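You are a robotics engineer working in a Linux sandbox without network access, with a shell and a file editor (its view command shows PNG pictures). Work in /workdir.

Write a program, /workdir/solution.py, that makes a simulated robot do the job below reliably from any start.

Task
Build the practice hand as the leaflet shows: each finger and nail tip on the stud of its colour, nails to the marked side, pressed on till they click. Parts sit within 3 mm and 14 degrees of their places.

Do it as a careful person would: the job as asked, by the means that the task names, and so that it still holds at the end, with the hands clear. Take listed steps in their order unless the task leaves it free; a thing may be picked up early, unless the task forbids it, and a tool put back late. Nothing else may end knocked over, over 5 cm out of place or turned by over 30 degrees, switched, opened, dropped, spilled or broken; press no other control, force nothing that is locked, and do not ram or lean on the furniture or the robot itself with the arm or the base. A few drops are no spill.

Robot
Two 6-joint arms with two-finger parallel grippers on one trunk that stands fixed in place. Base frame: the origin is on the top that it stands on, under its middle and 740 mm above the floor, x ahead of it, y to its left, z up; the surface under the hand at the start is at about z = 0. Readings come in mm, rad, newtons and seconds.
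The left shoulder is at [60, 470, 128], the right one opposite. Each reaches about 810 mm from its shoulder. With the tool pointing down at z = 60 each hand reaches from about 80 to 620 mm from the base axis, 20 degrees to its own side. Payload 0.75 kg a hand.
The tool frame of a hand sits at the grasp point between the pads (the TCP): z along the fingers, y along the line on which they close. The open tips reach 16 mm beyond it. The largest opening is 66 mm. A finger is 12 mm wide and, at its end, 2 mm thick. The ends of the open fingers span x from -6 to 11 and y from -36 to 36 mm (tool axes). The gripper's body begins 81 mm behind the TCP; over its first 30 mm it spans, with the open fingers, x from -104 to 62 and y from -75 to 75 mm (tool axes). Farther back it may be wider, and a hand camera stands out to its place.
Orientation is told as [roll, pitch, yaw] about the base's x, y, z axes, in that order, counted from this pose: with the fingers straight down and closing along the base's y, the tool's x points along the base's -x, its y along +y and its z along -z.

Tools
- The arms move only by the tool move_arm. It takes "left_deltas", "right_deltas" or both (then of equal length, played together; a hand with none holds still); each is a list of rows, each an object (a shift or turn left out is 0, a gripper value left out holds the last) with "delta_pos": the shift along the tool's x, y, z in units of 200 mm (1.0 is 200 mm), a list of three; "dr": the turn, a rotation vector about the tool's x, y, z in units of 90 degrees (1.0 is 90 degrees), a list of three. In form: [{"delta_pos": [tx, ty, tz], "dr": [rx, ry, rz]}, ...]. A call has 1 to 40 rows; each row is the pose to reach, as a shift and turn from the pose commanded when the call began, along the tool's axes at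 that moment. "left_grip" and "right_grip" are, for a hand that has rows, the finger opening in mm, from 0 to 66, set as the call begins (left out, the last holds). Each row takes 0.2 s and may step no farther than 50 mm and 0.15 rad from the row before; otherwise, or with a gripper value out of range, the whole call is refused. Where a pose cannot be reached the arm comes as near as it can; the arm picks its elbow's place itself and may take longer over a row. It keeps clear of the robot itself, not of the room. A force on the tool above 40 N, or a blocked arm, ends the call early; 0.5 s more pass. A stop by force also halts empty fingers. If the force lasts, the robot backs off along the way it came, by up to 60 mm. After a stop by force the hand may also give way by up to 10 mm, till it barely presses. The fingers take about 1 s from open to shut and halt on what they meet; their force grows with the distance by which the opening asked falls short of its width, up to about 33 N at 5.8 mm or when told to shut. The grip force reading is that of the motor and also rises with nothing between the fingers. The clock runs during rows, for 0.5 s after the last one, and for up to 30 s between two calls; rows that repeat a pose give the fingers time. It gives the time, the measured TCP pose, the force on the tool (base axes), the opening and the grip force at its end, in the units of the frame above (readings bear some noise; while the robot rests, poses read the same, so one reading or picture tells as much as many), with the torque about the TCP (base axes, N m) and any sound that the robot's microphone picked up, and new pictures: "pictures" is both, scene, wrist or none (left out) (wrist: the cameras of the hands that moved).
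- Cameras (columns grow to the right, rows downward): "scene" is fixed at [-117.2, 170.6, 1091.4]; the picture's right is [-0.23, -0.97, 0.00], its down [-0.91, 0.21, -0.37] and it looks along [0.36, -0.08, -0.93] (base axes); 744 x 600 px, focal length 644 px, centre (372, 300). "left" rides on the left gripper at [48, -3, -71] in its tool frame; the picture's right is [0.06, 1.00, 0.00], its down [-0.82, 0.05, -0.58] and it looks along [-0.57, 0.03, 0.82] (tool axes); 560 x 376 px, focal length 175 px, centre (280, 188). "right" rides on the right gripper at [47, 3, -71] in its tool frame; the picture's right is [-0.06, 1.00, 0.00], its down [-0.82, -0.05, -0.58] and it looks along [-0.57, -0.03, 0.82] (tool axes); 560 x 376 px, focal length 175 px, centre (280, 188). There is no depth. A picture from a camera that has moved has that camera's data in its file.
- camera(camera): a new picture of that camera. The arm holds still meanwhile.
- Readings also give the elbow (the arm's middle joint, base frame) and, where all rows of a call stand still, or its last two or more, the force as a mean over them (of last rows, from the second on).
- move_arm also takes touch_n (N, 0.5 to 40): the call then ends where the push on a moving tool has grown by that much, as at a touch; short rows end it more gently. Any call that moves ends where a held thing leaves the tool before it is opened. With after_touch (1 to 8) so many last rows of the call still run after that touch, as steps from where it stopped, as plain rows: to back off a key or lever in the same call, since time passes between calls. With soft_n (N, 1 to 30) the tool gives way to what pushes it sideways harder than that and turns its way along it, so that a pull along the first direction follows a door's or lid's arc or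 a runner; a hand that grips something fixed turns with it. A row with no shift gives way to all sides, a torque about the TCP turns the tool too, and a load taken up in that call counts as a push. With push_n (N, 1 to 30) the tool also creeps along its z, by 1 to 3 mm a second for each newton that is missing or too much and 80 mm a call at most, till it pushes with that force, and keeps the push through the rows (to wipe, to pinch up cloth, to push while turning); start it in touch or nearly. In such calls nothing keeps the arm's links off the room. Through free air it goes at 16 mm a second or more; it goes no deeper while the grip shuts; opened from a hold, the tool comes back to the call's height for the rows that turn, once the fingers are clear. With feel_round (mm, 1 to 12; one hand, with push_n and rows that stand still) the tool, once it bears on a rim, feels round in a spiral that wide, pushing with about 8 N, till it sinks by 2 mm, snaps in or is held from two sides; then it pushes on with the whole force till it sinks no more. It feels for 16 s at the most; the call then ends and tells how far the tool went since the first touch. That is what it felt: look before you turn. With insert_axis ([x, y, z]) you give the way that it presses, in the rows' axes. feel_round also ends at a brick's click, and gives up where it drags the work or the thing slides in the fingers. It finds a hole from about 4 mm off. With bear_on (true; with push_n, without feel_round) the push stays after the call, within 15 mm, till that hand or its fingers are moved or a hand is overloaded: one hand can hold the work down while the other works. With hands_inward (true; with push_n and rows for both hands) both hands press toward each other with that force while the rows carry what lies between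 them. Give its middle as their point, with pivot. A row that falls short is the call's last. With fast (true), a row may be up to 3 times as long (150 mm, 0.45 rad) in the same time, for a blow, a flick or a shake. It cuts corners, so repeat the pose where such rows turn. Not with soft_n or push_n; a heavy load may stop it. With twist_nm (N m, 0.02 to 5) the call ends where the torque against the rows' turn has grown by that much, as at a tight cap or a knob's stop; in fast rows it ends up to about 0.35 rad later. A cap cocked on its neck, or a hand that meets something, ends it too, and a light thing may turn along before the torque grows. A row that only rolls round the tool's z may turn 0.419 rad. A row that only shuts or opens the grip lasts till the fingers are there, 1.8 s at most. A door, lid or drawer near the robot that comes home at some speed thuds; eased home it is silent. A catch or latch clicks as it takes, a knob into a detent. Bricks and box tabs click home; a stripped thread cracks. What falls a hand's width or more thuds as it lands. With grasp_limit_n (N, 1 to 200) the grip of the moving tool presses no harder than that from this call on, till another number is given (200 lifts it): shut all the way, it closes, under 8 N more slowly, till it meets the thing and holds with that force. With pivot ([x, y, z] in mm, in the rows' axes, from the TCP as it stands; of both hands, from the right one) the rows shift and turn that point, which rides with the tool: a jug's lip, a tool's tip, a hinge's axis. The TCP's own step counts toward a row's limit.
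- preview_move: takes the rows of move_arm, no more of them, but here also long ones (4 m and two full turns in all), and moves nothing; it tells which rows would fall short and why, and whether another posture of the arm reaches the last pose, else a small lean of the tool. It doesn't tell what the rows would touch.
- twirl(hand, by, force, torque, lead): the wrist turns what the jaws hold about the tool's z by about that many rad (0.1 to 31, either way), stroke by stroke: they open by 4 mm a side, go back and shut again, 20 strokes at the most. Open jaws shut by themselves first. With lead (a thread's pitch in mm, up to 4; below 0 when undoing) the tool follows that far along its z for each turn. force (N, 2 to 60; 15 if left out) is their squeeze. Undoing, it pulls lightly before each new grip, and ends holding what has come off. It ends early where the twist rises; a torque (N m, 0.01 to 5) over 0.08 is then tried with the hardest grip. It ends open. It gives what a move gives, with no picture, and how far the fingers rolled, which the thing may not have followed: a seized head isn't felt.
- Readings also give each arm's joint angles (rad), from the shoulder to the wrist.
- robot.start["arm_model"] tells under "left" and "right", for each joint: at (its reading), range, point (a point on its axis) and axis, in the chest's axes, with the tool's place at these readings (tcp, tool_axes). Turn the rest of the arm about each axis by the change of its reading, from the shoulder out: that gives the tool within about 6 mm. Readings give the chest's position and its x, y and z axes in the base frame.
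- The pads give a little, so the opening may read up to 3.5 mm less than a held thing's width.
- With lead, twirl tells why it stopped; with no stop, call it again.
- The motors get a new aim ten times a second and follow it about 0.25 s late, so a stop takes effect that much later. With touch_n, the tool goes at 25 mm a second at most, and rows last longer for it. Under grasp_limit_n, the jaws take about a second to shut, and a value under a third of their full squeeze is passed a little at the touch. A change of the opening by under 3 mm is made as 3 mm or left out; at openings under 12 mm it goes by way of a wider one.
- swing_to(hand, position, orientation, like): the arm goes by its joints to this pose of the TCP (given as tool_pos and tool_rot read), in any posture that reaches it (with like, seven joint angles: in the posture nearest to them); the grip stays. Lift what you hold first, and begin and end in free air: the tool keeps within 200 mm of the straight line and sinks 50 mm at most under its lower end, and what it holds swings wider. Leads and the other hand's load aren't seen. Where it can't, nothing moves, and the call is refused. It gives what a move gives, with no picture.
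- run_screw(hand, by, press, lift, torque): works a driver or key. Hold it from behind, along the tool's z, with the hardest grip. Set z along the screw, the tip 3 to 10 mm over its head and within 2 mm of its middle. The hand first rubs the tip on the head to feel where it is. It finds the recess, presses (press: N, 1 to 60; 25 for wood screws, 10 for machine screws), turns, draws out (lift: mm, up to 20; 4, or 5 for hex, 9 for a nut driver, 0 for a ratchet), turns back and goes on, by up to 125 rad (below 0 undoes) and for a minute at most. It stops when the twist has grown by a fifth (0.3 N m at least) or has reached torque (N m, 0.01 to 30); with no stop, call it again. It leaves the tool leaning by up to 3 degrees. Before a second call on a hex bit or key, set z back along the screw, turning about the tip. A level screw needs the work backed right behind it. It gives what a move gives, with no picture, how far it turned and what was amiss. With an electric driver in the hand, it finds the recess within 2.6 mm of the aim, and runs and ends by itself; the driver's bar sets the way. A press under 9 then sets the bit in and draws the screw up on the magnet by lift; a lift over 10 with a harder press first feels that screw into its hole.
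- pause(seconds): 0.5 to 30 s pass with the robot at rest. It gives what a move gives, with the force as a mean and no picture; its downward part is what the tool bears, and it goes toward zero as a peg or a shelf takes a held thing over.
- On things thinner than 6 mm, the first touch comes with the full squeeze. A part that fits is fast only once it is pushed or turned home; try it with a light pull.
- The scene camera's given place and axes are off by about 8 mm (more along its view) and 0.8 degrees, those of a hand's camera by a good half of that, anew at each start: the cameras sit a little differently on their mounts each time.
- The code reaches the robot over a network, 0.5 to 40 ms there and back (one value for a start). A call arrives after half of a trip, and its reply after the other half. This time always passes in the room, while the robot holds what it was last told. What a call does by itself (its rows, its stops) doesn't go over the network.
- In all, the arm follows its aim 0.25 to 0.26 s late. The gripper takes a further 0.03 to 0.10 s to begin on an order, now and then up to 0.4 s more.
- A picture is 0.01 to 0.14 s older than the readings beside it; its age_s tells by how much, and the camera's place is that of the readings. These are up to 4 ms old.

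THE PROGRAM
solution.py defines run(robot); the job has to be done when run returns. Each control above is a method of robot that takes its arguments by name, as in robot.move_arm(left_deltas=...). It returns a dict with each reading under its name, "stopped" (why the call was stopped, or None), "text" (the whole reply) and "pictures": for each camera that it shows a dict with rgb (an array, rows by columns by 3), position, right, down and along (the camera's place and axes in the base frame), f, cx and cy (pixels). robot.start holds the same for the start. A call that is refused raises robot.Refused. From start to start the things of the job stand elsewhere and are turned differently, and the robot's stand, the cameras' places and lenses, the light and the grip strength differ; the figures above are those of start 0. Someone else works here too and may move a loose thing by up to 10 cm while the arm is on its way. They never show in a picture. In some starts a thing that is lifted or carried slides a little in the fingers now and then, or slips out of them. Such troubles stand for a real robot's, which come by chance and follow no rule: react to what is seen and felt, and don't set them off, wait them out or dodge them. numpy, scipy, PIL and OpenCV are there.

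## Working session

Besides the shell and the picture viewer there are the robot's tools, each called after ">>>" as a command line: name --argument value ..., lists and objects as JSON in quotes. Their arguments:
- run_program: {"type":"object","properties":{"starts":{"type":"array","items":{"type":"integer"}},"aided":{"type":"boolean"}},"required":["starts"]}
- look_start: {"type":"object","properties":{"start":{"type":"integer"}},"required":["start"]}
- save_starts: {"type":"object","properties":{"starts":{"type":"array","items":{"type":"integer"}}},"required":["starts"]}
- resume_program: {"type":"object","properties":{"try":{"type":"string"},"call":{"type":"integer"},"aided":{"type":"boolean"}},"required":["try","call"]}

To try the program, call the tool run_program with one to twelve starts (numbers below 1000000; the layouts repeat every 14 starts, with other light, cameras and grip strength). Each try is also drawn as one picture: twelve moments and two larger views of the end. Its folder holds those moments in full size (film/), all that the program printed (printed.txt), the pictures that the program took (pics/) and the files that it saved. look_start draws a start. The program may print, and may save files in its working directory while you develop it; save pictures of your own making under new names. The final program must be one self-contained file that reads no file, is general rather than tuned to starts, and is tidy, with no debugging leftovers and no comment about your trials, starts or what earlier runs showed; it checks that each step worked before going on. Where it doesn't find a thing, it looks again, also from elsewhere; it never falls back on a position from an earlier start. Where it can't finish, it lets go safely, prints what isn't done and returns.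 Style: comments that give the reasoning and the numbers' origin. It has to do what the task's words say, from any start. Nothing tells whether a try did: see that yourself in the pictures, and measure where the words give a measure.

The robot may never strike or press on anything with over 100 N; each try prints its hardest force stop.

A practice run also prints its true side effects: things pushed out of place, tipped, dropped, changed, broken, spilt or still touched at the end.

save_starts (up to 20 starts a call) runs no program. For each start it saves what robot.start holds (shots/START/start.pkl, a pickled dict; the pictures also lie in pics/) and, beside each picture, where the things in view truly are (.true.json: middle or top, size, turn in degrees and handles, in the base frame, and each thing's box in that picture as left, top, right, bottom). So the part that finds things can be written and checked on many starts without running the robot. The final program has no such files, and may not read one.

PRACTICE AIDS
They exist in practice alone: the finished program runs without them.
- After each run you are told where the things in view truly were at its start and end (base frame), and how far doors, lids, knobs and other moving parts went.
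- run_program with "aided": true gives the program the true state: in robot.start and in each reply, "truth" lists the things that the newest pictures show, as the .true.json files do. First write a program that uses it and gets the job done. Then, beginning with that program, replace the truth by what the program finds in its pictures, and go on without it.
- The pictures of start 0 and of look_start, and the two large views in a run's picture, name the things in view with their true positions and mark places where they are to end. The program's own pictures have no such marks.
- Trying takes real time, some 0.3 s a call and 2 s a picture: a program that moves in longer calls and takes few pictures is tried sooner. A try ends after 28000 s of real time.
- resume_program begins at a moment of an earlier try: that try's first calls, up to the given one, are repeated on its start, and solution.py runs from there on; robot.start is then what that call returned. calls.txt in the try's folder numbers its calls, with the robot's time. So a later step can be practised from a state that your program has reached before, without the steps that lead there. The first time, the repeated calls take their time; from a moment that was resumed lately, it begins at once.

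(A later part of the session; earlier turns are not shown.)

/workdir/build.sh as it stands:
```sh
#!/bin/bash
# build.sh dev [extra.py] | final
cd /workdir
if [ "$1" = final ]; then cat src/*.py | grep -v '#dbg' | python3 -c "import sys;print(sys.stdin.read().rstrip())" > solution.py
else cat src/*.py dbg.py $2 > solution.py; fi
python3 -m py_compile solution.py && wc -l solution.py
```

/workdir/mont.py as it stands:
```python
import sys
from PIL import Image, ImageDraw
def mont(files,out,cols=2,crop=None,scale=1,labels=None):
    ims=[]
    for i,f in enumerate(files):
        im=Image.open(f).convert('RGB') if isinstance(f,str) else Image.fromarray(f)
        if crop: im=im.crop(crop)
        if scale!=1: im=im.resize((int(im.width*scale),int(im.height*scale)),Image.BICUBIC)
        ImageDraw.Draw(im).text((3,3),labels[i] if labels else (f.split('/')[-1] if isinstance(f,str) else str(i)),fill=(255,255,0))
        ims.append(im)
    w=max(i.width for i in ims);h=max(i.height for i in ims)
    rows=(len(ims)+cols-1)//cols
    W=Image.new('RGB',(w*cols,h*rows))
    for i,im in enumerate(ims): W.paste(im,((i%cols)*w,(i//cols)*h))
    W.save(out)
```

```bash
cd /workdir; cat src/g_looking.py src/h_planning.py
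```

```text
# --------------------------------------------------------------------------------------
# Looking
# --------------------------------------------------------------------------------------

WIDE_OPEN = 66.0
# High views for the left arm, mirrored for the right: x, y, z, yaw, lean, roll (degrees).
# They cover its half of the table and work every joint, as the calibration needs.
SURVEY = [(220, 250, 250, 0, -10, 0), (150, 210, 240, 80, -5, 0), (60, 250, 240, 0, 0, -10),
          (170, 290, 240, -90, -5, 0), (150, 170, 240, -80, -15, 0), (170, 40, 270, -90, 0, 0),
          (190, 260, 240, -135, -35, 0), (240, 240, 250, -170, -5, 10)]
PARKED = (300, 360, 320, 0, 0, 0)


def combinations(*choices):
    """One flat array for each list of choices, running through all their combinations."""
    return [grid.ravel() for grid in np.meshgrid(*choices, indexing="ij")]


def tool_poses(positions, yaws, leans, rolls=0.0):
    """A stack of tool poses. At yaw 0 the camera looks along x; a lean above 0 lowers it."""
    yaws, leans, rolls = np.broadcast_arrays(yaws, leans, rolls)
    return (about_axis(2, yaws, positions) @ pose(rotation=POINTING_DOWN)
            @ about_axis(1, -leans, 0) @ about_axis(0, rolls, 0))


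class Lookout:
    """The two arms as carriers of cameras, and the scene as they see it."""

    def __init__(self, robot):
        self.scene = Scene()
        self.arms = {hand: Arm(robot, hand) for hand in SIDE}
        self.busy, self.lost_track = None, True

    def use(self, hand):
        """An arm to work with. The other one is parked first, out of its reach."""
        if self.busy not in (None, hand):
            self.park()
        self.busy = hand
        return self.arms[hand]

    def park(self):
        if self.busy:
            self.go_near(self.arms[self.busy], PARKED)
            self.busy = None

    def go_near(self, arm, wish):
        """Goes to a pose of the SURVEY kind, or to the nearest one that is clear of the room."""
        side, room = SIDE[arm.hand], Room(self.scene)
        x, y, z, yaw, lean, roll = wish
        dx, dy, dz, more = combinations((-30, 0, 30, 60), (-60, -30, 0), (0, 30), (-12, 0, 12))
        tools = tool_poses(np.c_[x + dx, (y + dy) * side, z + dz], yaw * side * DEG,
                           (lean + more) * DEG, roll * side * DEG)
        joints = arm.calibration.joints(tools)
        best, _ = cheapest(np.sqrt(dx ** 2 + dy ** 2 + dz ** 2) / 30 + abs(more) / 12 + 0.3 * strain(joints),
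                           lambda i: room.arm_crowding(arm.calibration, joints[i], WIDE_OPEN, berth=15))
        if best is None:
            raise Setback(f"the {arm.hand} arm finds no clear place")
        arm.travel(tools[best], room, WIDE_OPEN)

    def look_at(self, arm, target, distance, zenith, azimuths=AROUND, but=None):
        """A picture of a point, from about that distance, that angle from the vertical and
        one of those bearings, as far as the room allows."""
        room, calibration = Room(self.scene), arm.calibration
        toward, steeper, farther, yaw, lean = combinations(
            azimuths[0] + np.arange(0, 360, 20) * DEG, np.array([-14, 0]) * DEG, (1, 1.25, 1.6),
            np.arange(0, 360, 20) * DEG, np.arange(-30, 46, 12.5) * DEG)
        tilt = np.maximum(zenith + steeper, 0)
        sight = np.c_[np.sin(tilt) * np.cos(toward), np.sin(tilt) * np.sin(toward), np.cos(tilt)]
        tools = tool_poses(np.zeros(3), toward + yaw, lean)
        cameras = tools @ calibration.mount
        tools[:, :3, 3] = target + (distance * farther)[:, None] * sight - cameras[:, :3, 3]
        # The point is to show near the picture's middle, above the fingers or between them.
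        local = np.einsum("nij,ni->nj", cameras[:, :3, :3], -sight)
        right, down = (local[:, :2] / np.maximum(local[:, 2:], 0.1)).T
        aside = (right / 0.6) ** 2 + ((down + 0.35) / 0.32) ** 2
        aside[(abs(right) > 0.1) & (down > 0.3 * abs(right) - 0.48)] = np.inf
        joints = calibration.joints(tools)
        costs = (np.where(aside < 2, 0.7 * aside, np.inf) + strain(joints) - 3 * steeper + 4 * (farther - 1)
                 + 3 * abs(wrap(toward[:, None] - azimuths)).min(1) + 0.4 * abs(joints - arm.joints).max(1))
        sight_room = Room(self.scene, but)

        def crowding(i):
            line = target + np.arange(14, 100, 8)[:, None] * sight[i, None]
            return (room.arm_crowding(calibration, joints[i], WIDE_OPEN, berth=8)
                    + 0.3 * np.minimum(sight_room.crowding(line, 0.0), 1))

        best, _ = cheapest(np.nan_to_num(costs, nan=np.inf, posinf=np.inf), crowding)
        if best is None:
            raise Setback(f"the {arm.hand} arm finds no place to look from")
        arm.travel(tools[best], room, WIDE_OPEN)
        return arm.look()

    def high_views(self, hand, shift=0.0):
        arm, views = self.use(hand), []
        for wish in SURVEY:
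            self.go_near(arm, np.add(wish, [shift, -shift, abs(shift), 0, 0, 0]))
            views.append(arm.look())
        return views

    def low_views(self, hand):
        """Views from over each edge of a board: into the corner beside it, and slantwise
        at the parts in its holes, whose colours hardly show from straight above."""
        arm, board, views = self.use(hand), self.scene.boards[hand], []
        for outward in (X, Y, -X, -Y):
            edge = place(board, outward * np.r_[BOARD_HALF, 0])
            try:
                views.append(self.look_at(arm, edge, 195, 12 * DEG, [bearing(board[:3, :3] @ outward)]))
            except Setback as setback:
                print(f"One view is left out: {setback}.")
        return views

    def survey(self):
        """Finds everything that is not yet built in; the first time, it calibrates the arms."""
        scene, views, first = self.scene, [], not self.scene.boards
        calibrations = {hand: arm.calibration for hand, arm in self.arms.items()}
        for shift in (0, 25):
            views += self.high_views("left", shift) + self.high_views("right", shift)
            if first:
                scene.boards = calibrate(calibrations, views)
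            if scene.boards:
                break
        else:
            raise Setback("the parts boards are not to be seen")
        scene.fit_boards(views, 150)
        scene.leaflet, scene.stand = find_leaflet(views), scene.find_stand(views)
        # Until the parts are found, the room has to take it that they stand anywhere.
        scene.parts_unknown = True
        try:
            views += self.low_views("right") + self.low_views("left")
        finally:
            scene.parts_unknown = False
        if first:
            scene.boards = calibrate(calibrations, views) or scene.boards
            scene.stand, scene.first_boards = scene.find_stand(views), dict(scene.boards)
        scene.find_parts(views, [part for part in scene.parts if not part.mounted])
        self.lost_track = False
        tell_scene(self)  #dbg

    def inspect(self, part):
        """Two close views of a loose part, from two sides, and what lies round it."""
        if part.pose is None or self.lost_track:
            self.survey()
        if part.pose is None:
            raise Setback("it is not to be seen")
        scene, middle = self.scene, place(part.pose, part.middle)
        arm, zenith = self.use("left" if middle[1] > 0 else "right"), (50 if part.upright() else 32) * DEG
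        views = [self.look_at(arm, middle, 115, zenith, but=part)]
        across = bearing(views[0].eye - middle) + np.array([110, -110, 150, -150]) * DEG
        views.append(self.look_at(arm, middle, 115, zenith, across, part))
        scene.fit_boards(views, 5)
        scene.fit_neighbours(part, views)
        scene.find_parts(views, [part], middle)
        tell_part(self, part, 'inspect')  #dbg
        if part.pose is None or np.linalg.norm(place(part.pose, part.middle) - middle) > 40:
            raise Setback("it is not where it was")
        if part.upright() and not part.is_nail:
            self.find_nail_side(arm, part, views)

    def find_nail_side(self, arm, part, views):
        """Turns an upright finger's pose to its creases, walking round it till they face the camera."""
        middle, votes = place(part.pose, part.middle), [self.scene.crease_votes(part, view) for view in views]
        for _ in range(4):
            side, share = nail_side(np.sum(votes, 0))
            faced = min(abs(wrap(bearing(view.eye - middle) - side)) for view in views)
            say('creases', round(side / DEG), round(share, 2), round(faced / DEG))  #dbg
            if share > 0.5 and faced < 50 * DEG:
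                break
            views.append(self.look_at(arm, middle, 105, 52 * DEG, [side], part))
            votes.append(self.scene.crease_votes(part, views[-1]))
        side, share = nail_side(np.sum(votes, 0))
        if share < 0.3:
            raise Setback("its creases are not to be seen")
        part.pose = flat_pose(*part.pose[:2, 3], side + np.pi / 2, part.pose[2, 3])
        tell_part(self, part, 'creased')  #dbg


# --------------------------------------------------------------------------------------
# Choosing how to take a part and where to put it
# --------------------------------------------------------------------------------------

# The grasp is the tool's pose in the part's frame; the opening is that on the way in.
Plan = collections.namedtuple("Plan", "arm grasp opening cost")
# A board is slid by the shut fingertips, from one tool pose to another; it ends at the last pose.
Slide = collections.namedtuple("Slide", "arm side start end board")
RELEASE_GAP = 7.0  # by how much the jaws open beyond a part that they leave on the stand
# Angles between the tool and a lying part's axis (above 0: the camera ends up below).
# With the first kind, the gripper clears the table both before and after the part is raised.
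RAISING_LEANS = (45, 52, 60, -38, -45)
LIFTING_LEANS = (75, 90, 105, 120, -60, -75, -90, -105, -120)


def grasp_poses(heights, yaws, leans, reaches=None):
    """Tool poses in a part's frame. The pinch lies on the part's axis at that height, or
    is set back so that the tips' foremost corner just reaches so far past the axis."""
    tools = tool_poses(np.zeros(3), yaws, leans)
    tools[:, :3, 3] = np.outer(heights, UP) - tools[:, :3, :3] @ PINCH
    if reaches is not None:
        corner = TIP_CORNERS[0] - PINCH
        beyond = corner[2] * abs(np.sin(leans)) + corner[0] * abs(np.cos(leans)) - reaches
        tools[:, :3, 3] -= (np.sign(leans) * beyond)[:, None] * np.c_[np.cos(yaws), np.sin(yaws), 0 * yaws]
    return tools


def side_grasps(part, heights, rolls, leans, reaches):
    """Grasps from above on a lying part; a roll turns them about its axis."""
    upward = bearing(part.pose[2, :3])
    return grasp_poses(heights, upward + rolls + np.pi * (leans > 0), leans, reaches)


def endwise(grasp):
    """Whether a grasp closes along the part's axis."""
    return abs(grasp[2, 1]) > 0.7


def withdrawn(tools, distance):
    """The tools drawn back by the steepest way that keeps a part midway between the jaws."""
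    closing = tools[..., :3, 1]
    up = UP - closing * closing[..., 2:]
    return shifted(tools, distance * up / np.linalg.norm(up, axis=-1, keepdims=True))


def headroom(part, upright):
    """How far the jaws have to rise from a grasp to be well clear of the part."""
    return part.length if upright else 2 * part.radius + 12


def best_choice(costs, stations):
    """The best index (or None) and its cost. Each station is (arm, room, tool poses, openings): for a
    choice to do, its pose has to be in reach and clear at every station."""
    joints = [arm.calibration.joints(tools) for arm, _, tools, _ in stations]

    def crowding(batch):
        worst = np.zeros(len(batch))
        for q, (arm, room, _, openings) in zip(joints, stations):
            i = batch[(left := worst < 1)]
            if len(i):
                worst[left] = np.maximum(worst[left], room.arm_crowding(
                    arm.calibration, q[i], np.broadcast_to(openings, len(q))[i]))
        return worst

    return cheapest(costs + np.max([strain(q) for q in joints], 0), crowding)


class Planner:
    """The choices for one part in the scene as it now stands."""

    def __init__(self, scene, part, arms=()):
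        # After failures the costs are shaken up, so that the same thing is not tried again.
        self.failures, self.chance = part.failures, np.random.default_rng(part.failures)
        self.scene, self.part, self.room = scene, part, Room(scene, part)
        self.arms = sorted(arms, key=lambda arm: -SIDE[arm.hand] * part.pose[1, 3])  # the nearer one first

    def visit(self, arm, tools, openings, upright):
        """The stations of going down to tool poses and up again."""
        rise = headroom(self.part, upright)
        return [(arm, self.room, withdrawn(tools, share * rise), openings) for share in (0, 0.5, 1)]

    def choose(self, grasps, costs, openings, here=True, seat=False):
        """The best of the grasps for where the part is, for its seat, or for both."""
        part = self.part
        costs = costs + self.chance.uniform(0, self.failures, len(costs))
        for arm in self.arms:
            stations = self.visit(arm, part.pose @ grasps, openings, part.upright()) if here else []
            if seat:
                stations += self.visit(arm, self.scene.stand @ part.seat @ grasps, 2 * part.radius + RELEASE_GAP, True)
            best, cost = best_choice(costs, stations)
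            if best is not None:
                return Plan(arm, grasps[best], openings[best], cost)
        return None

    def for_seat(self, here=True):
        """A grasp of an upright part that also serves to press it on.

        It is low, since a part that is pinched high up keels over under the push, and it
        closes about across the row of studs, where the neighbours leave room. A slight
        lean gives the camera a better view of the part.
        """
        low = 11.0 if self.part.is_nail else 13.0
        height, half, skew, lean, gap = combinations(
            (0, 1.5, 3), (0, np.pi), np.array([0, -12, 12, -24, 24]) * DEG, np.arange(-30, 31, 6) * DEG, (14, 9))
        costs = height / 3 + abs(skew) / (20 * DEG) + ((lean - 5 * DEG) / (15 * DEG)) ** 2 + 14 / gap
        return self.choose(grasp_poses(low + height, half + skew, lean), costs, 2 * self.part.radius + gap, here, True)

    def for_carrying(self):
        """Any grasp of an upright part."""
        height, yaw, lean, gap = combinations(
            (13, 16), np.arange(0, 360, 15) * DEG, np.arange(-40, 41, 10) * DEG, (14, 9))
        return self.choose(grasp_poses(height, yaw, lean), (lean / (25 * DEG)) ** 2 + 14 / gap,
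                           2 * self.part.radius + gap)

    def for_lying(self, leans):
        """A grasp of a lying part, with one of these angles between the tool and its axis."""
        part = self.part
        # A nail tip is only round below its dome; a finger is held near its middle.
        middle = 12.0 if part.is_nail else 0.45 * part.length
        aside, roll, lean, reach, gap = combinations(
            (0, -2, 2) if part.is_nail else (0, -5, 5), np.array([0, -12, 12, -24, 24]) * DEG,
            np.array(leans) * DEG, (5.5, 4.5, 3.5, 2.5), (14, 9, 6))
        costs = 0.4 * (aside != 0) + abs(roll) / (25 * DEG) + (5.5 - reach) / 1.2 + 14 / gap
        return self.choose(side_grasps(part, middle + aside, roll, lean, reach), costs, 2 * part.radius + gap)

    def for_ends(self):
        """A grasp of a lying part by its two ends, for where its sides leave no room."""
        part = self.part
        lean, flip, aside, deeper = combinations(
            np.arange(-40, 41, 8) * DEG, (1, -1), (0, -2, 2, -4, 4), (2, 1, 0, -1))
        grasps = about_axis(2, bearing(part.pose[2, :3]) + lean, part.middle) @ about_axis(0, flip * np.pi / 2, 0)
        grasps = grasps @ pose(rotation=turn(-np.pi / 2 * Y)) @ about_axis(2, 0 * lean, np.c_[aside, 0 * aside, deeper] - PINCH)
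        opening = min(part.length + 14, WIDE_OPEN)
        costs = abs(lean) / (25 * DEG) + (aside / 2.5) ** 2 + (2 - deeper) / 2 + 14 / (opening - part.length)
        return self.choose(grasps, costs, np.full(len(costs), opening))

    def for_moving(self):
        """The best grasp to move the part by, or None; and whether it lets it be set upright."""
        if self.part.upright():
            return self.for_carrying(), True
        plans = [self.for_lying(RAISING_LEANS)]
        if plans[0] is None or plans[0].cost > 5:
            # To lay it elsewhere first takes one more round, which is worth it in a tight spot.
            plans += [plan._replace(cost=plan.cost + 3)
                      for plan in (self.for_lying(LIFTING_LEANS), self.for_ends()) if plan]
        best = min(filter(None, plans), key=lambda plan: plan.cost, default=None)
        return best, best is plans[0]

    def for_board(self, gain=17.0):
        """How to slide the board beside the part that far from it, or None. The fingertips
        pull it by an empty hole or push on its edge."""
        scene, middle = self.scene, place(self.part.pose, self.part.middle)
        side = "left" if middle[1] > 0 else "right"
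        board, room = scene.boards[side], Room(scene, side)
        local = place(inverse(board), middle)[:2]
        beyond = abs(local) - BOARD_HALF
        if not 0 < beyond.max() < 36:
            return None
        inward = -np.sign(local) * (beyond == beyond.max())
        pushes = [(np.r_[hole, HOLE_FLOOR], turn(swing * DEG * UP)[:2, :2] @ inward)
                  for hole in BOARD_HOLES for swing in (0, 25, -25)]
        pushes += [(np.r_[BOARD_HALF * (share * inward[::-1] - inward) - 16 * inward, 8.0], inward)
                   for share in np.linspace(-0.9, 0.9, 10)]
        slides, costs = [], []
        for tip, way in pushes:
            # Friction spread evenly under the board makes it shift with the force, and turn
            # with the force's moment over the square of its radius of gyration.
            lever, squared = np.array([-tip[1], tip[0]]), BOARD_HALF @ BOARD_HALF / 3
            shift = np.linalg.solve(np.eye(2) + np.outer(lever, lever) / squared, way)
            spin = lever @ shift / squared
            length = gain / max(inward @ (shift + spin * np.array([-local[1], local[0]])), 0.1)
            moved = board @ flat_pose(*length * shift, length * spin)
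            # The fingertips go some 6 mm before they bear on the wood.
            slides.append([place(board, tip), place(board, tip + np.r_[(length + 6) * way, 0]), moved])
            costs.append(length / 10 + self.disturbance(side, moved) + 0.5 * (tip[2] < HOLE_FLOOR)
                         + self.chance.uniform(0, self.failures))
        k, yaw, lean = combinations(range(len(slides)), np.arange(0, 360, 30) * DEG, np.array([0, -18, 18]) * DEG)
        tools = tool_poses(np.zeros(3), yaw, lean)
        tip = place(tools, TIP_CORNERS.mean(0))
        starts, ends = (shifted(tools, np.array([slide[i] for slide in slides])[k] - tip) for i in (0, 1))
        arm = next(arm for arm in self.arms if arm.hand == side)
        best, _ = best_choice(np.array(costs)[k] + abs(lean) / (18 * DEG), [
            (arm, room, shifted(at, height * UP), 0.0) for at in (starts, ends) for height in (0, 30)])
        return None if best is None else Slide(arm, side, starts[best], ends[best], slides[k[best]][2])

    def disturbance(self, side, board):
        """A cost for a board's new pose. It has to stay well within the 50 mm and 30 degrees
        that the task allows, and must not shove a part into a corner."""
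        scene, away = self.scene, inverse(self.scene.first_boards[side]) @ board
        shift, spin = np.linalg.norm(away[:3, 3]), abs(bearing(away[:3, 0]))
        outline, cost = Solid(board, BOARD_HALF, (-99, 99), 1), shift / 15 + spin / (5 * DEG)
        fixed = ((np.zeros(3), 48), (SHOULDER[side] * [1, 1, 0], 98), (scene.stand[:3, 3], STAND_RADIUS))
        if shift > 38 or spin > 15 * DEG or min(outline.distance(at) - radius for at, radius in fixed) < 5:
            return np.inf
        for part in scene.loose():
            middle = place(part.pose, part.middle)
            if middle[2] < BOARD_TOP and outline.distance(middle) < part.radius and part is not self.part:
                cost += 2 + 6 * (np.linalg.norm((middle - SHOULDER[side])[:2]) < 175)
        return cost

    def resting_place(self, arm, upright, after):
        """A free place to stand or lay the held part, where the next plan can take it up."""
        part, scene, grasp = self.part, self.scene, inverse(arm.held)
        x, y = combinations(np.arange(16, 380, 18), np.arange(-380, 381, 18))
        spots = np.c_[x, y, 0 * x].astype(float)
        spots[:, 2] = scene.surface(spots)
        extent, edge = part.radius if upright else part.length / 2, scene.beyond_boards(spots)
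        holes = np.linalg.norm((spots[:, None] - scene.holes())[..., :2], axis=-1).min(1)
        # The arm is most at ease, from all sides, about 380 mm from its shoulder.
        costs = (((np.linalg.norm((spots - SHOULDER[arm.hand])[:, :2], axis=1) - 380) / 70) ** 2
                 + np.linalg.norm(spots - arm.tool[:3, 3], axis=1) / 200 + (edge > 0))
        for other in scene.loose():
            costs += np.maximum(90 - np.linalg.norm(spots - place(other.pose, other.middle), axis=1), 0) / 15
        good = np.flatnonzero(((edge < -extent - 8) | (edge > extent + 30)) & (holes > HOLE_RADIUS + part.radius + 5)
                              & (self.room.free_space(spots + 60 * UP) > 35))
        k, yaw = combinations(good[np.argsort(costs[good])[:70]], np.arange(0, 360, 15) * DEG)
        # A part is laid down with the gripper straight above it.
        attitude = pose() if upright else pose((-part.length / 2, 0, part.radius - 0.7), turn(np.pi / 2 * Y)
                                               @ turn(-bearing(grasp[:3, 2]) * UP))
        places = about_axis(2, yaw, spots[k]) @ attitude
        stations = self.visit(arm, places @ grasp, min(arm.opening + 16, WIDE_OPEN), upright)
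        if after:
            stations += self.visit(after.arm, places @ after.grasp, after.opening, upright)
        elif not upright:
            raising = grasp_poses(*np.array([[part.length / 2], [bearing(grasp[:3, 2])], [60 * DEG], [3.0]]))
            stations += self.visit(arm, places @ raising, 2 * part.radius + 14, False)
        best, _ = best_choice(costs[k], stations)
        return None if best is None else places[best]
```

```bash
cd /workdir; cat src/i_building.py dbg.py; cat mkres.py ed.py
```

```text
# --------------------------------------------------------------------------------------
# Building
# --------------------------------------------------------------------------------------

PRESS, FIRM_PRESS = 15.0, 24.0  # N; most parts click home under the first
ROUNDS = 12  # looks at a part before it is put off; one that lies in a corner takes four
TIGHT = 7.0  # a grasp that costs more than this grazes something


class Builder(Lookout):

    def __init__(self, robot):
        super().__init__(robot)
        self.taken = (None, None)  # the part that was picked up last, and from where

    def build(self):
        """Mounts the parts in the leaflet's order. One that was put off is tried once more."""
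        for part in 2 * self.scene.parts:
            if pkey(part) not in G.get('only', pkey(part)): continue  #dbg
            for _ in range(ROUNDS):
                if part.mounted or part.is_nail and not self.finger_for(part).mounted:
                    break
                if self.scene.stand is not None: snapshot(self, 'inspect', part)  #dbg
                try:
                    self.inspect(part)
                    self.advance(part)
                except Setback as setback:
                    print(f"The {part.name}: {setback}.")
                    part.failures += 1
                    give_up(self)  #dbg
                    self.recover()
        self.park()

    def finger_for(self, nail):
        return next(part for part in self.scene.parts if part.colour == nail.colour)

    def advance(self, part):
        """Takes a part one step on: out of a corner, onto its foot, or onto its stud."""
        planner = Planner(self.scene, part, self.arms.values())
        if part.upright() and (plan := planner.for_seat()):
            self.pick(plan, part)
            return self.mount(plan.arm, part)
        after = planner.for_seat(here=False)
        if after is None:
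            raise Setback("its stud is out of reach")
        if self.move(planner, after):
            return
        # It may be a neighbour that is in the way; failing that, the board goes farther off.
        middle = place(part.pose, part.middle)
        gaps = {other: np.linalg.norm(place(other.pose, other.middle) - middle) for other in self.scene.loose()}
        for other in sorted(gaps, key=gaps.get)[1:]:
            if gaps[other] < 85 and self.move(Planner(self.scene, other, self.arms.values())):
                return
        if not (slide := planner.for_board()):
            raise Setback("there is no way to take hold of it")
        self.slide_board(slide)

    def move(self, planner, after=None):
        """Puts a part in a free place, or slides the board off it. False if neither helps."""
        part, (plan, upright) = planner.part, planner.for_moving()
        say('move', pkey(part), plan and round(plan.cost, 1), upright)  #dbg
        if (plan is None or plan.cost > TIGHT) and (slide := planner.for_board()):
            eased = copy.copy(self.scene)
            eased.boards = {**eased.boards, slide.side: slide.board}
            better, _ = Planner(eased, part, self.arms.values()).for_moving()
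            say('eased', better and round(better.cost, 1))  #dbg
            if better and (plan is None or better.cost < plan.cost - 2):
                self.slide_board(slide)
                return True
        if plan:
            self.pick(plan, part)
            self.set_down(plan.arm, part, upright, after if upright else None)
        return plan is not None

    def slide_board(self, slide):
        """Slides a board with the shut fingertips, and looks where things have ended up."""
        scene, arm = self.scene, self.use(slide.arm.hand)
        TAG[0] = 'slide'; say('slide', place(slide.start, PINCH), place(slide.end, PINCH))  #dbg
        arm.travel(shifted(slide.start, 30 * UP), Room(scene), 0)
        arm.line(shifted(slide.start, 15 * UP))
        arm.settle(shifted(slide.start, 15 * UP))
        arm.line(slide.start, step=5)
        arm.settle(slide.start, tolerance=1.5)
        say('in', place(arm.tool, PINCH) - place(slide.start, PINCH), arm.reply[arm.hand + '_force'])  #dbg
        arm.line(slide.end, step=5)
        say('slid', place(arm.tool, PINCH) - place(slide.end, PINCH), arm.reply[arm.hand + '_force'])  #dbg
        arm.line(shifted(blend(slide.end, slide.start, 0.3), 30 * UP))
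        riding = slide.board @ inverse(scene.boards[slide.side])
        near = [part for part in scene.loose() if part.pose[1, 3] * SIDE[slide.side] > 0]
        for part in near:
            if scene.beyond_boards(place(part.pose, part.middle)) < 0:
                part.pose = riding @ part.pose
        scene.boards[slide.side] = slide.board
        views = self.low_views(slide.side)
        scene.fit_boards(views, 40)
        for part in near:
            fit = scene.fit_part(part, views, part.pose, spread=8.0)
            part.pose = fit.pose if fit.score > FAINT else part.pose
        tell_board(self, slide)  #dbg

    def go_down(self, plan, part):
        """Brings the open jaws down round a part, by a last look from just above it."""
        arm, rise = self.use(plan.arm.hand), headroom(part, part.upright())
        tell_plan(plan, part)  #dbg
        arm.travel(withdrawn(part.pose @ plan.grasp, rise), Room(self.scene), plan.opening)
        fit = self.scene.fit_level(part, arm.look())
        moved = np.linalg.norm(place(fit.pose, part.middle) - place(part.pose, part.middle))
        say('hover', round(fit.score, 2), place(fit.pose, part.middle) - place(part.pose, part.middle))  #dbg
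        if fit.score < FAINT or moved > 5:
            raise Setback("it is not where it was")
        part.pose = fit.pose
        tell_part(self, part, 'hover')  #dbg
        tool = part.pose @ plan.grasp
        arm.line(withdrawn(tool, rise - 10))
        arm.settle(withdrawn(tool, rise - 10))
        return arm, tool

    def pick(self, plan, part):
        TAG[0] = 'pick ' + pkey(part)  #dbg
        arm, tool = self.go_down(plan, part)
        arm.line(tool, step=8)
        say('down', place(arm.tool, PINCH) - place(tool, PINCH), arm.reply[arm.hand + '_force'])  #dbg
        if np.linalg.norm(place(arm.tool, PINCH) - place(tool, PINCH)) > 6:
            raise Setback("the jaws did not get down round it")
        arm.settle(tool)
        say('at grasp', place(arm.tool, PINCH) - place(tool, PINCH), arm.reply[arm.hand + '_force'])  #dbg
        # The pads give by about 2 mm. End to end, they may meet a nail tip's dome or its point.
        if endwise(plan.grasp):
            arm.grip(0, squeeze=10)
            least, most, middle = part.length - (18 if part.is_nail else 5), part.length + 2, part.middle
        else:
            arm.grip(0)
            least, most, middle = 2 * part.radius - 5.5, 2 * part.radius + 1, place(plan.grasp, PINCH)[2] * UP
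        say('width', arm.opening, least, most)  #dbg
        if not least < arm.opening < most:
            raise Setback(f"the jaws shut to {arm.opening:.0f} mm, not on it")
        # The jaws have set the part midway between them, and square to them.
        held = inverse(arm.tool) @ part.pose
        middle, square = place(held, middle), turn(np.cross(held[:3, 2], plan.grasp[2, :3]) * [1, 0, 1])
        rise, part.pose, self.taken = headroom(part, part.upright()), None, (part, part.pose)
        arm.hold(part, pose(middle * [1, 0, 1], square) @ pose(-middle) @ held)
        arm.line(withdrawn(arm.tool, max(rise, 40)))

    def look_in_hand(self, arm, part):
        """A picture that tells how the held part sits; the part is then blanked out of it."""
        view = arm.look()
        fit = fit_held(part, view, arm.held)
        tell_held(self, arm, part, fit)  #dbg
        if arm.opening < part.radius:
            raise Setback("it has slipped out")
        if fit.score > FAINT:
            arm.hold(part, fit.pose)
        hide(view, place(arm.held, part.shape.corners))
        return view

    def set_down(self, arm, part, upright, after=None):
        TAG[0] = 'set ' + pkey(part)  #dbg
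        target = Planner(self.scene, part).resting_place(arm, upright, after)
        if target is None:
            raise Setback("there is no place to set it down")
        self.lower(arm, part, target)

    def lower(self, arm, part, target):
        upright = part.upright(target)
        say('target', target[:3, 3])  #dbg
        arm.travel(shifted(target @ inverse(arm.held), 30 * UP), Room(self.scene))
        if upright:
            self.look_in_hand(arm, part)
        tool = target @ inverse(arm.held)
        arm.line(shifted(tool, 5 * UP))
        arm.settle(shifted(tool, 5 * UP), arm.held[:3, 3])
        # The arm is soft: aimed a little too deep, it sets the part down with a few newtons.
        arm.line(shifted(tool, -1.5 * UP), step=3)
        say('down', place(arm.tool, arm.held[:3, 3]) - target[:3, 3], arm.reply[arm.hand + '_force'])  #dbg
        arm.release(arm.opening + 16)
        part.pose = target
        arm.line(withdrawn(arm.tool, headroom(part, upright)))

    def mount(self, arm, part):
        """Carries the held part to its stud and presses it on."""
        snapshot(self, 'mount', part)  #dbg
        arm.clicked = False
        for _ in range(2):
            self.press(arm, part, self.sight_seat(arm, part))
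            if arm.clicked:
                break
            arm.take_aim()
            arm.line(shifted(arm.tool, 25 * UP))
        else:
            raise Setback("it did not click home")
        part.mounted = True
        arm.release(2 * part.radius + RELEASE_GAP)
        arm.take_aim()
        arm.line(withdrawn(arm.tool, part.length + 10))
        tell_mounted(self, arm, part)  #dbg

    def sight_seat(self, arm, part):
        """The seat's pose, seen from either side of the row so that the held part hides little."""
        scene, views = self.scene, []
        for side in (30, -30):
            home, room = scene.stand @ part.seat @ inverse(arm.held), Room(scene)
            height, share, back = combinations(np.arange(35, 130, 10), (1, 0.6, 0.3), (0, 15, 30))
            inward = heading(bearing(SHOULDER[arm.hand] - home[:3, 3]))
            tools = shifted(np.array([home] * len(height)), np.outer(height, UP)
                            + np.outer(side * share, home[:3, 1]) + np.outer(back, inward))
            joints = arm.calibration.joints(tools)
            best, _ = cheapest(height / 30 + 4 * (1 - share) + back / 15 + strain(joints),
                               lambda i: room.arm_crowding(arm.calibration, joints[i], arm.opening, arm.load, 6))
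            if best is not None:
                arm.travel(tools[best], room)
                views.append(self.look_in_hand(arm, part))
        fit = scene.fit_stand(views, scene.stand) if views else Fit(None, 0.0, -1.0)
        tell_stand(self, fit)  #dbg
        if fit.score < FAINT:
            self.lost_track = True
            raise Setback("the stand is not where it was")
        scene.stand = fit.pose
        seat = scene.fit_seat(part, views)
        say('seat', (inverse(scene.stand @ part.seat) @ seat)[:3, 3])  #dbg
        stations = Planner(scene, part).visit(arm, (seat @ inverse(arm.held))[None], arm.opening + 2, True)
        if best_choice(np.zeros(1), stations)[0] is None:
            raise Setback("it has shifted too far in the jaws")
        return seat

    def press(self, arm, part, seat):
        """Sets the held part over its stud, feels it on and works it home."""
        seat = seat @ flat_pose(0, 0, G.get('spoil', {}).pop(pkey(part), 0) * DEG)  #dbg
        home, foot = seat @ inverse(arm.held), arm.held[:3, 3]
        over = shifted(home, (place(arm.tool, foot) - seat[:3, 3])[2] * UP)
        arm.line(over)
        arm.settle(over, foot, 1.5)
        above = shifted(home, (STUD_HEIGHT + 3) * UP)
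        arm.line(above, step=8)
        arm.settle(above, foot, 0.6)
        tell_seat(self, arm, part, seat, 'above')  #dbg
        down = (-arm.aim[2, :3]).tolist()
        arm.send([arm.aim] * 3, push_n=PRESS, feel_round=4, insert_axis=down)
        tell_seat(self, arm, part, seat, 'pressed')  #dbg
        # A part that is turned by 10 degrees binds on the stud's flat, so it is twisted to and
        # fro under a firmer push, in small steps lest the stand be turned after the click.
        for twist in np.array([0, 8, 8, -24, -8, -8, 48]) * DEG:
            if arm.clicked or np.linalg.norm((place(arm.tool, foot) - seat[:3, 3])[:2]) > 8:
                break
            twisted = arm.aim @ arm.held @ flat_pose(0, 0, twist) @ inverse(arm.held)
            arm.send([twisted] * 3, push_n=FIRM_PRESS, insert_axis=down)
            tell_seat(self, arm, part, seat, 'twisted')  #dbg

    def recover(self):
        """After a setback the hand sets down what it still holds, and backs away."""
        TAG[0] = 'recover'  #dbg
        arm, (part, origin) = self.arms[self.busy or "left"], self.taken
        ways = [lambda: self.set_down(arm, part, True), lambda: self.set_down(arm, part, False),
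                lambda: self.lower(arm, part, origin)]
        for way in ways:
            if arm.held is not None and arm.opening > part.radius:
                try:
                    arm.take_aim()
                    return way()
                except Setback as setback:
                    print(f"While setting the {part.name} down: {setback}.")
        try:
            arm.take_aim()
            arm.release(max(arm.opening, 24))
            arm.line(withdrawn(arm.tool, 40))
        except Setback as setback:
            print(f"While backing away: {setback}.")


def run(robot):
    Builder(robot).build()
import pickle, time as _time, base64, traceback
LOG=[]; T0=_time.time(); TAG=['']; SNAP={}; G={'base':0,'W':np.eye(4),'truth':{}}
np.set_printoptions(precision=1,suppress=True,linewidth=200)
import builtins
_F=open('dbg.txt','w',buffering=1)
def say(*a): builtins.print('#%d'%(len(LOG)+G['base']),*a,file=_F)
def print(*a): say('!!',*a); builtins.print(*[str(x)[:300] if 'Traceback' not in str(x) and 'File' not in str(x) else x for x in a])
SZ={(20,40):'Fr',(17,54):'Fy',(18,63):'Fg',(17,58):'Fb',(15,44):'Fp',(18,42):'Nr',(16,38):'Ny',(17,40):'Ng',(16,37):'Nb',(14,35):'Np'}
def tkey(t):
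    if 'size' not in t: return None
    k=SZ.get((t['size'][0],t['size'][2]))
    if k: return k
    if 'board' in t['name']: return 'BL' if t['centre'][1]>0 else 'BR'
    if 'stand' in t['name']: return 'S'
    if t['name']=='practice hand leaflet': return 'L'
def pkey(p): return ('N' if p.is_nail else 'F')+p.colour[0]
def note_call(arm,options):
    r=arm.reply; h=arm.hand
    o={k:v for k,v in r.items() if k not in('text',)}
    o.update(real=_time.time()-T0,cpu=_time.process_time(),hand=h,tag=TAG[0],aim=arm.aim.copy(),known=arm.aim_known,lead=arm.lead.copy(),held=arm.held,options={k:v for k,v in options.items() if 'deltas' not in k},rows=len(options[h+'_deltas']))
    LOG.append(o)
    for t in r.get('truth') or []: G['truth'][tkey(t)]=t
    extra=[l for l in r['text'].split('\n') if not l.startswith(('left_','right_','chest','time')) and 'joints allow' not in l and l.strip() and 'picture' not in l and 'stops so far' not in l]
    if extra: say('   >>',h,' | '.join(extra).replace('the %s tool went since the first touch'%h,'went').replace('; the commanded pose is now the measured one','').replace('it sank and bears again, or is held from two sides','sank').replace('(%s hand)'%h,'')[:200])
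def vs_truth(p,T):
    t=G['truth'].get(pkey(p))
    if T is None: return 'NONE'+(' true %s'%t['centre'] if t else '')
    c=place(T,p.middle); tilt=np.degrees(np.arccos(np.clip(T[2,2],-1,1))); s='%s tilt %.0f'%(c.round(0),tilt)
    if t:
        s+=' ERR %s tilt %.0f'%(c-place(G['W'],t['centre']),tilt-t['tilt'])
        if t['tilt']<20: s+=' yaw %.0f'%(wrap(bearing(T[:3,0])-t['yaw']*DEG-bearing(G['W'][:3,0]))/DEG)
    return s
def tell_scene(job):
    sc=job.scene; T=G['truth']
    if 'BL' in T and 'BR' in T and 'Wset' not in G:
        a=np.array([T['BL']['centre'],T['BR']['centre']])*[1,1,0]; b=np.array([sc.boards[h][:3,3] for h in SIDE])
        R=turn((bearing(b[0]-b[1])-bearing(a[0]-a[1]))*UP); G['W']=pose(b.mean(0)-R@a.mean(0),R); G['Wset']=1
    say('SURVEY t=%d'%(_time.time()-T0),'stand',stand_err(sc.stand))
    for p in sc.parts:
        if not p.mounted: say('  ',pkey(p),'%.2f'%getattr(p,'score',-1),vs_truth(p,p.pose))
def stand_err(S):
    t=G['truth'].get('S'); s='%s %.1f'%(S[:3,3],bearing(S[:3,0])/DEG)
    if t: D=inverse(G['W']@flat_pose(*t['centre'][:2],t['yaw']*DEG)@pose(7*X))@S; s+=' ERR %s %.1f'%(D[:3,3],bearing(D[:3,0])/DEG)
    return s
def tell_part(job,p,what): say(what,pkey(p),'%.2f'%getattr(p,'score',-1),vs_truth(p,p.pose))
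def tell_plan(pl,p):
    g=pl.grasp; T=p.pose@g
    say('plan %s lean %.0f pinch %s open+%.0f roll %.0f'%(pl.arm.hand,np.degrees(np.arctan2(-g[2,0],-g[2,2])),place(g,PINCH),pl.opening-2*p.radius,np.degrees(np.arcsin(T[2,1]))))
def tell_held(job,arm,p,fit):
    D=inverse(arm.held)@fit.pose
    say('held %.2f w %.1f foot %s turn %s'%(fit.score,arm.opening,(fit.pose-arm.held)[:3,3],turn_vector(fit.pose[:3,:3]@arm.held[:3,:3].T)/DEG),vs_truth(p,arm.tool@fit.pose).split('ERR')[-1] if G['truth'] else '')
def tell_stand(job,fit):
    if fit.pose is not None: D=inverse(job.scene.stand)@fit.pose; say('stand %.2f moved %s %.1f'%(fit.score,D[:3,3],bearing(D[:3,0])/DEG),stand_err(fit.pose))
def tell_seat(job,arm,p,seat,what):
    D=inverse(seat)@arm.tool@arm.held; t=G['truth'].get(pkey(p)); S=G['truth'].get('S'); s=''
    if t and S: s='TRUE %s tilt %d yaw %d'%(place(inverse(flat_pose(*S['centre'][:2],S['yaw']*DEG)@pose(7*X)@p.seat),t['centre'])-p.middle,t['tilt'],wrap((t['yaw']-S['yaw'])*DEG)/DEG)
    say(what,D[:3,3],turn_vector(D)/DEG,'F',np.array(arm.reply[arm.hand+'_force']),'t=%.0f'%arm.reply['time'],s)
def tell_mounted(job,arm,p):
    arm.look(); t=G['truth'].get(pkey(p)); S=G['truth'].get('S'); s=''
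    if t and S: s='TRUE %s tilt %d yaw %d'%(place(inverse(flat_pose(*S['centre'][:2],S['yaw']*DEG)@pose(7*X)@p.seat),t['centre'])-p.middle,t['tilt'],wrap((t['yaw']-S['yaw'])*DEG)/DEG)
    say('MOUNTED',pkey(p),s,'real t=%d'%(_time.time()-T0))
def tell_board(job,sl):
    b=job.scene.boards[sl.side]; t=G['truth'].get('B'+sl.side[0].upper()); D=inverse(sl.board)@b; A=inverse(job.scene.first_boards[sl.side])@b
    say('board off plan',D[:2,3],'%.1f'%(bearing(D[:3,0])/DEG),'total',A[:2,3],'%.1f'%(bearing(A[:3,0])/DEG),'ERR',(b[:3,3]-place(G['W'],t['centre']))[:2] if t else '')
def give_up(job):
    if sum(p.failures for p in job.scene.parts)>G.get('maxfail',9) or len(LOG)>1300: raise KeyboardInterrupt
def state_of(job):
    sc=job.scene
    return dict(arms={h:(a.calibration.given_mount,a.calibration.scaled,a.calibration.table_chroma,a.aim,a.aim_known,a.lead,a.held,a.load) for h,a in job.arms.items()},busy=job.busy,
        scene=(dict(sc.boards),sc.stand,sc.leaflet,[(p.pose,p.mounted) for p in sc.parts]),first=dict(sc.first_boards),G=dict(G,truth=dict(G['truth'])))
def snapshot(job,what,part):
    n=len(LOG)+G['base']; SNAP[n]=dict(state_of(job),what=what,part=job.scene.parts.index(part)); TAG[0]=what+' '+pkey(part); say('==',TAG[0])
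def restore(job,st):
    for h,a in job.arms.items():
        m,x,t,a.aim,a.aim_known,a.lead,a.held,a.load=st['arms'][h]; a.calibration=Calibration(h,m); a.calibration.set(x); a.calibration.table_chroma=t
    job.busy=st['busy']; sc=job.scene; sc.boards,sc.stand,sc.leaflet,P=st['scene']; G.update(st['G'])
    for p,(T,m) in zip(sc.parts,P): p.pose,p.mounted=T,m
    sc.first_boards=st.get('first') or dict(sc.boards); job.lost_track=False
def save_log(job):
    c={h:(a.calibration.given_mount,a.calibration.scaled,a.calibration.table_chroma) for h,a in job.arms.items()}
    pickle.dump((LOG,c,job.scene.boards),open('log.pkl','wb')); pickle.dump((SNAP,G['base']),open('snap.pkl','wb'))
def dev_run(robot,state=None,base=0,only=None,first=None):
    if state:
        for h in SIDE: robot.start['pictures'].setdefault(h,dict(position=[0,0,0],right=[1,0,0],down=[0,1,0],along=[0,0,1]))
    job=Builder(robot)
    for t in robot.start.get('truth') or []: G['truth'][tkey(t)]=t
    try:
        if state:
            st=pickle.loads(base64.b64decode(state)); restore(job,st); G['base']=base; part=job.scene.parts[st['part']]
            job.taken=(part,None)
            if first and first(job,part): return
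            if st['what']=='mount':
                try: job.mount(job.arms[job.busy],part)
                except Setback as e: print(e); job.recover()
        if only is not None: G['only']=only
        job.build()
    except KeyboardInterrupt: print('GAVE UP')
    except BaseException: print(traceback.format_exc()[-900:])
    finally: save_log(job); print('END calls',len(LOG),'real %d cpu %d'%(_time.time()-T0,_time.process_time()),'mounted',sum(p.mounted for p in job.scene.parts),'failures',sum(p.failures for p in job.scene.parts))
def run(robot): dev_run(robot)
# mkres.py RUN CALL [only keys] [extra.py] : dev build that resumes from the snapshot at that call
import sys,pickle,base64,os
run,n=sys.argv[1],int(sys.argv[2]); S,_=pickle.load(open(f'runs/{run}/snap.pkl','rb'))
only=sys.argv[3] if len(sys.argv)>3 and sys.argv[3]!='-' else None; extra=open(sys.argv[4]).read() if len(sys.argv)>4 else 'first=None\n'
open('/tmp/res.py','w').write(extra+'def run(robot): dev_run(robot,%r,%d,%r,first)\n'%(base64.b64encode(pickle.dumps(S[n])),n,only))
os.system('./build.sh dev /tmp/res.py')
def edit(f,*pairs):
    s=open('/workdir/src/'+f).read()
    for a,b in pairs:
        if isinstance(a,tuple): i=s.index(a[0]); j=s.index(a[1],i) if a[1] else len(s); s=s[:i]+b+s[j:]
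        else:
            assert a in s,(f,a); s=s.replace(a,b)
    open('/workdir/src/'+f,'w').write(s)
```

```bash
cd /workdir; cat t_find.py; cat t_st.py; cat t_show.py; free -g; df -h /workdir | tail -1; du -sh runs; ls runs | tr '\n' ' '
```

```text
from dev import *
from mklay import key
LAY=pickle.load(open('layouts.pkl','rb'))
LAY[8]['BL']=dict(centre=[65.,253,10],yaw=-90.)
def truth_frame(B,L,p):
    k='left' if p[1]>0 else 'right'; T=L['BL' if p[1]>0 else 'BR']
    a=(T['yaw']+90)*DEG; b=bearing(B[k][:3,0]); a+=np.round((b-a)/np.pi)*np.pi
    return B[k]@inverse(flat_pose(*T['centre'][:2],a))
def report(sc,L):
    out=[]
    for p in sc.parts:
        k=('N' if p.is_nail else 'F')+p.colour[0]; t=L[k]
        if p.pose is None: out.append(k+' MISSING'); continue
        W=truth_frame(sc.boards,L,t['centre']); c=place(W,t['centre']); e=place(p.pose,p.middle)-c; tilt=np.degrees(np.arccos(p.pose[2,2]))
        ye=wrap(bearing(p.pose[:3,0])-t['yaw']*DEG-bearing(W[:3,0]))/DEG if t['tilt']<10 and p.is_nail else 0
        bad=np.linalg.norm(e)>3 or abs(tilt-t['tilt'])>8 or abs(ye)>15
        out.append('%s %.2f%s'%(k,p.score,' !! e%s tilt %.0f/%d yaw %.0f'%(e.round(0),tilt,t['tilt'],ye) if bad else ''))
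    print('  ','; '.join(out))
def scene_of(s,run='015'):
    L,cal,B,V=load_run(f'runs/{run}_start{s}'); V=V[:24]; f=f'cache_sc{run}_{s}.pkl'
    try: c,B,lf,S=pickle.load(open(f,'rb'))
    except OSError:
        B=calibrate(cal,V); sc=Scene(); lf=find_leaflet(V); S=sc.find_stand(V); c={h:(c.scaled,c.table_chroma) for h,c in cal.items()}; pickle.dump((c,B,lf,S),open(f,'wb'))
    for h in cal: cal[h].set(c[h][0]); cal[h].table_chroma=c[h][1]
    for v in V: v.update()
    sc=Scene(); sc.boards,sc.leaflet,sc.stand=B,lf,S
    return sc,cal,V
if __name__=='__main__':
  for s in map(int,sys.argv[1:]):
    sc,cal,V=scene_of(s); L=LAY[s%14]; t=time.time()
    sc.find_parts(V,sc.parts); print(s,len(V),round(time.time()-t),end=''); report(sc,L)
    pickle.dump([p.pose for p in sc.parts],open(f'cache_parts{s}.pkl','wb'))
from dev import *
from mklay import key
run='018_start12'; L,cal,B,V=load_run('runs/'+run); SN,_=pickle.load(open(f'runs/{run}/snap.pkl','rb')); W=list(SN.values())[0]['G']['W']
def scene_at(n):
    st=SN[max(k for k in SN if k<=n)]; sc=Scene(); sc.boards,sc.stand,sc.leaflet,P=st['scene']
    for p,(T,m) in zip(sc.parts,P): p.pose,p.mounted=T,m
    return sc,sc.parts[st['part']]
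def true_stand(v):
    t=[t for t in v.truth if key(t)=='S'][0]; return W@flat_pose(*t['centre'][:2],t['yaw']*DEG)@pose(7*X)
if __name__=='__main__':
    ims=[]
    for n in map(int,sys.argv[1:]):
        v=[v for v in V if v.n==n][0]; sc,p=scene_at(n); hide(v,place(L[n-1]['held'],p.shape.corners)); S=true_stand(v)
        m=Match([v],sc.built_shape(),S,skin_weight=0); ims+=overlay(m,S,[v],400); print(n,m.rate(S))
    mont(ims,'v/a.png',cols=4)
# t_show.py RUN n1,n2.. [KEY radius scale] : pictures of calls, cropped round a part's true place
from dev import *
from mklay import key
run=sys.argv[1]; L,cal,B,V=load_run('runs/'+run); base=pickle.load(open(f'runs/{run}/snap.pkl','rb'))[1]; W=list(pickle.load(open(f'runs/{run}/snap.pkl','rb'))[0].values())[0]['G']['W']
want=[]
for a in sys.argv[2].split(','): want+=list(range(int(a.split('-')[0]),int(a.split('-')[-1])+1))
ims=[];lab=[]
for v in V:
    if v.n+base in want:
        im=v.rgb
        if len(sys.argv)>3:
            t=[t for t in v.truth if key(t)==sys.argv[3]]
            u=v.project(place(W,t[0]['centre'])) if t else v.project(place(v.tool,PINCH))
            im=crop(v.rgb,*u,int(sys.argv[4]),float(sys.argv[5]),1.15)
        ims.append(im); lab.append(str(v.n+base))
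mont(ims,'v/a.png',cols=max(1,min(len(ims),1700//ims[0].shape[1])),labels=lab)
               total        used        free      shared  buff/cache   available
Mem:               3           0           3           0           0           3
Swap:              0           0           0
/dev/vda        252G  2.5G   79G   3% /
1007M	runs
002_start0 003_start0 004_start0 005_start0 006_start1 006_start2 006_start3 006_start4 006_start5 006_start6 006_start7 007_start0 008_start0 009_start0 009_start1 009_start2 010_start0 011_start0 012_start0 013_start0 014_start0 015_start0 015_start1 015_start10 015_start11 015_start12 015_start13 015_start2 015_start3 015_start5 015_start6 015_start8 015_start9 016_start12 016_start9 017_start0 018_start12 
```

```bash
cd /workdir; cat dev.py; export OMP_NUM_THREADS=1 OPENBLAS_NUM_THREADS=1; (python3 t_find.py 0 1 2 3 5 > /tmp/f1.txt 2>&1 &) ; python3 t_find.py 8 9 11 12 13 > /tmp/f2.txt 2>&1; sleep 5; cat /tmp/f1.txt /tmp/f2.txt; tail -3 runs/015_start6/printed.txt runs/015_start10/printed.txt
```

```text
import glob,pickle,time,json,sys
exec(compile(''.join(open(f).read() for f in sorted(glob.glob('/workdir/src/*.py'))),'SRC','exec'))
from mont import mont
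np.set_printoptions(precision=2,suppress=True,linewidth=200)
def load_survey(path):
    L=[o for o in pickle.load(open(path,'rb')) if 'scene' not in o['pictures']]
    cal={}
    for h in SIDE:
        M=[inverse(read_tool(o,h))@read_camera(o['pictures'][h]) for o in L if h in o['pictures']]
        cal[h]=Calibration(h,pose(np.mean([m[:3,3] for m in M],0),Rotation.from_matrix([m[:3,:3] for m in M]).mean().as_matrix()))
    return L,cal,[View(cal[list(o['pictures'])[0]],o) for o in L]
def cached(s):
    c,B=pickle.load(open(f'/workdir/cache_cal{s}.pkl','rb')); cal={}
    for h,(m,x,t) in c.items(): cal[h]=Calibration(h,m); cal[h].set(x); cal[h].table_chroma=t
    return cal,B
def views_of(path,cal):
    V=[]
    for o in pickle.load(open(path,'rb')):
        h=list(o['pictures'])[0]
        if h in SIDE: V.append(View(cal[h],o)); V[-1].truth=o.get('truth',[]); V[-1].tag=o.get('tag')
    return V
def crop(im,u,v,r,s,gain=1.0):
    M=np.array([[s,0,s*(r-u+.5)-.5],[0,s,s*(r-v+.5)-.5]],float)
    return np.clip(cv2.warpAffine(im,M,(int(2*r*s),int(2*r*s)),flags=cv2.INTER_CUBIC)*float(gain),0,255).astype(np.uint8)
def overlay(m,T,views,size=150):
    out=[]
    for w,v in zip(m.windows,views):
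        im=np.clip(sample(v.rgb,w.pixels)*1.2,0,255).astype(np.uint8); d=w.draw(m.shape,T)
        S=2; im=cv2.resize(im,None,fx=S,fy=S,interpolation=cv2.INTER_CUBIC); d=cv2.resize(d,None,fx=S,fy=S)
        for c,col in((1,(255,255,255)),(0,(0,255,255))):
            cv2.drawContours(im,cv2.findContours((d[...,c]>.5).astype(np.uint8),cv2.RETR_LIST,cv2.CHAIN_APPROX_NONE)[0],-1,col,1)
        se=cv2.resize((np.dstack([w.seen[...,0],w.seen[...,1]*.6,(1-w.known[...,1]).clip(0,1)])*255).astype(np.uint8),None,fx=S,fy=S)
        out.append(cv2.resize(np.vstack([im,se]),(size,2*size),interpolation=cv2.INTER_AREA))
    return out
def load_run(path):
    L,c,B=pickle.load(open(path+'/log.pkl','rb')); cal={}
    for h,(m,x,t) in c.items(): cal[h]=Calibration(h,m); cal[h].set(x); cal[h].table_chroma=t
    V=[]
    for i,o in enumerate(L):
        if o['hand'] in o.get('pictures',{}):
            v=View(cal[o['hand']],o); v.truth=o.get('truth',[]); v.tag=o['tag']; v.n=i+1; V.append(v)
    return L,cal,B,V
8 24 26   Fr 0.61; Fy 0.72; Fg 0.63; Fb 0.82; Fp 0.71; Nr 0.60; Ny 0.65; Ng 0.53; Nb 0.81; Np 0.62
9 24 20   Fr 0.88; Fy 0.49; Fg 0.46; Fb 0.97; Fp 0.87; Nr 0.77; Ny 0.46; Ng 0.62; Nb 0.70; Np 0.58
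11 19 22   Fr 0.47; Fy 0.35; Fg 0.59; Fb 0.69; Fp 0.80; Nr 0.54; Ny 0.48 !! e[-1. -1.  1.] tilt 89/99 yaw 0; Ng MISSING; Nb 0.92 !! e[-1. -3. -0.] tilt 99/99 yaw 0; Np 0.43 !! e[1. 1. 1.] tilt 90/99 yaw 0
12 24 22   Fr 0.81; Fy 0.61; Fg 0.71; Fb 0.93; Fp 0.76; Nr 0.86; Ny 0.56; Ng 0.72; Nb 0.76; Np 0.71 !! e[ 0. -3.  0.] tilt 94/99 yaw 0
13 24 21   Fr 0.32; Fy 0.73; Fg 0.31; Fb 0.89; Fp 0.69; Nr 0.63; Ny 0.72; Ng 0.81; Nb 0.44; Np 0.57 !! e[-1.  2.  1.] tilt 91/99 yaw 0tail: option used in invalid context -- 3
```

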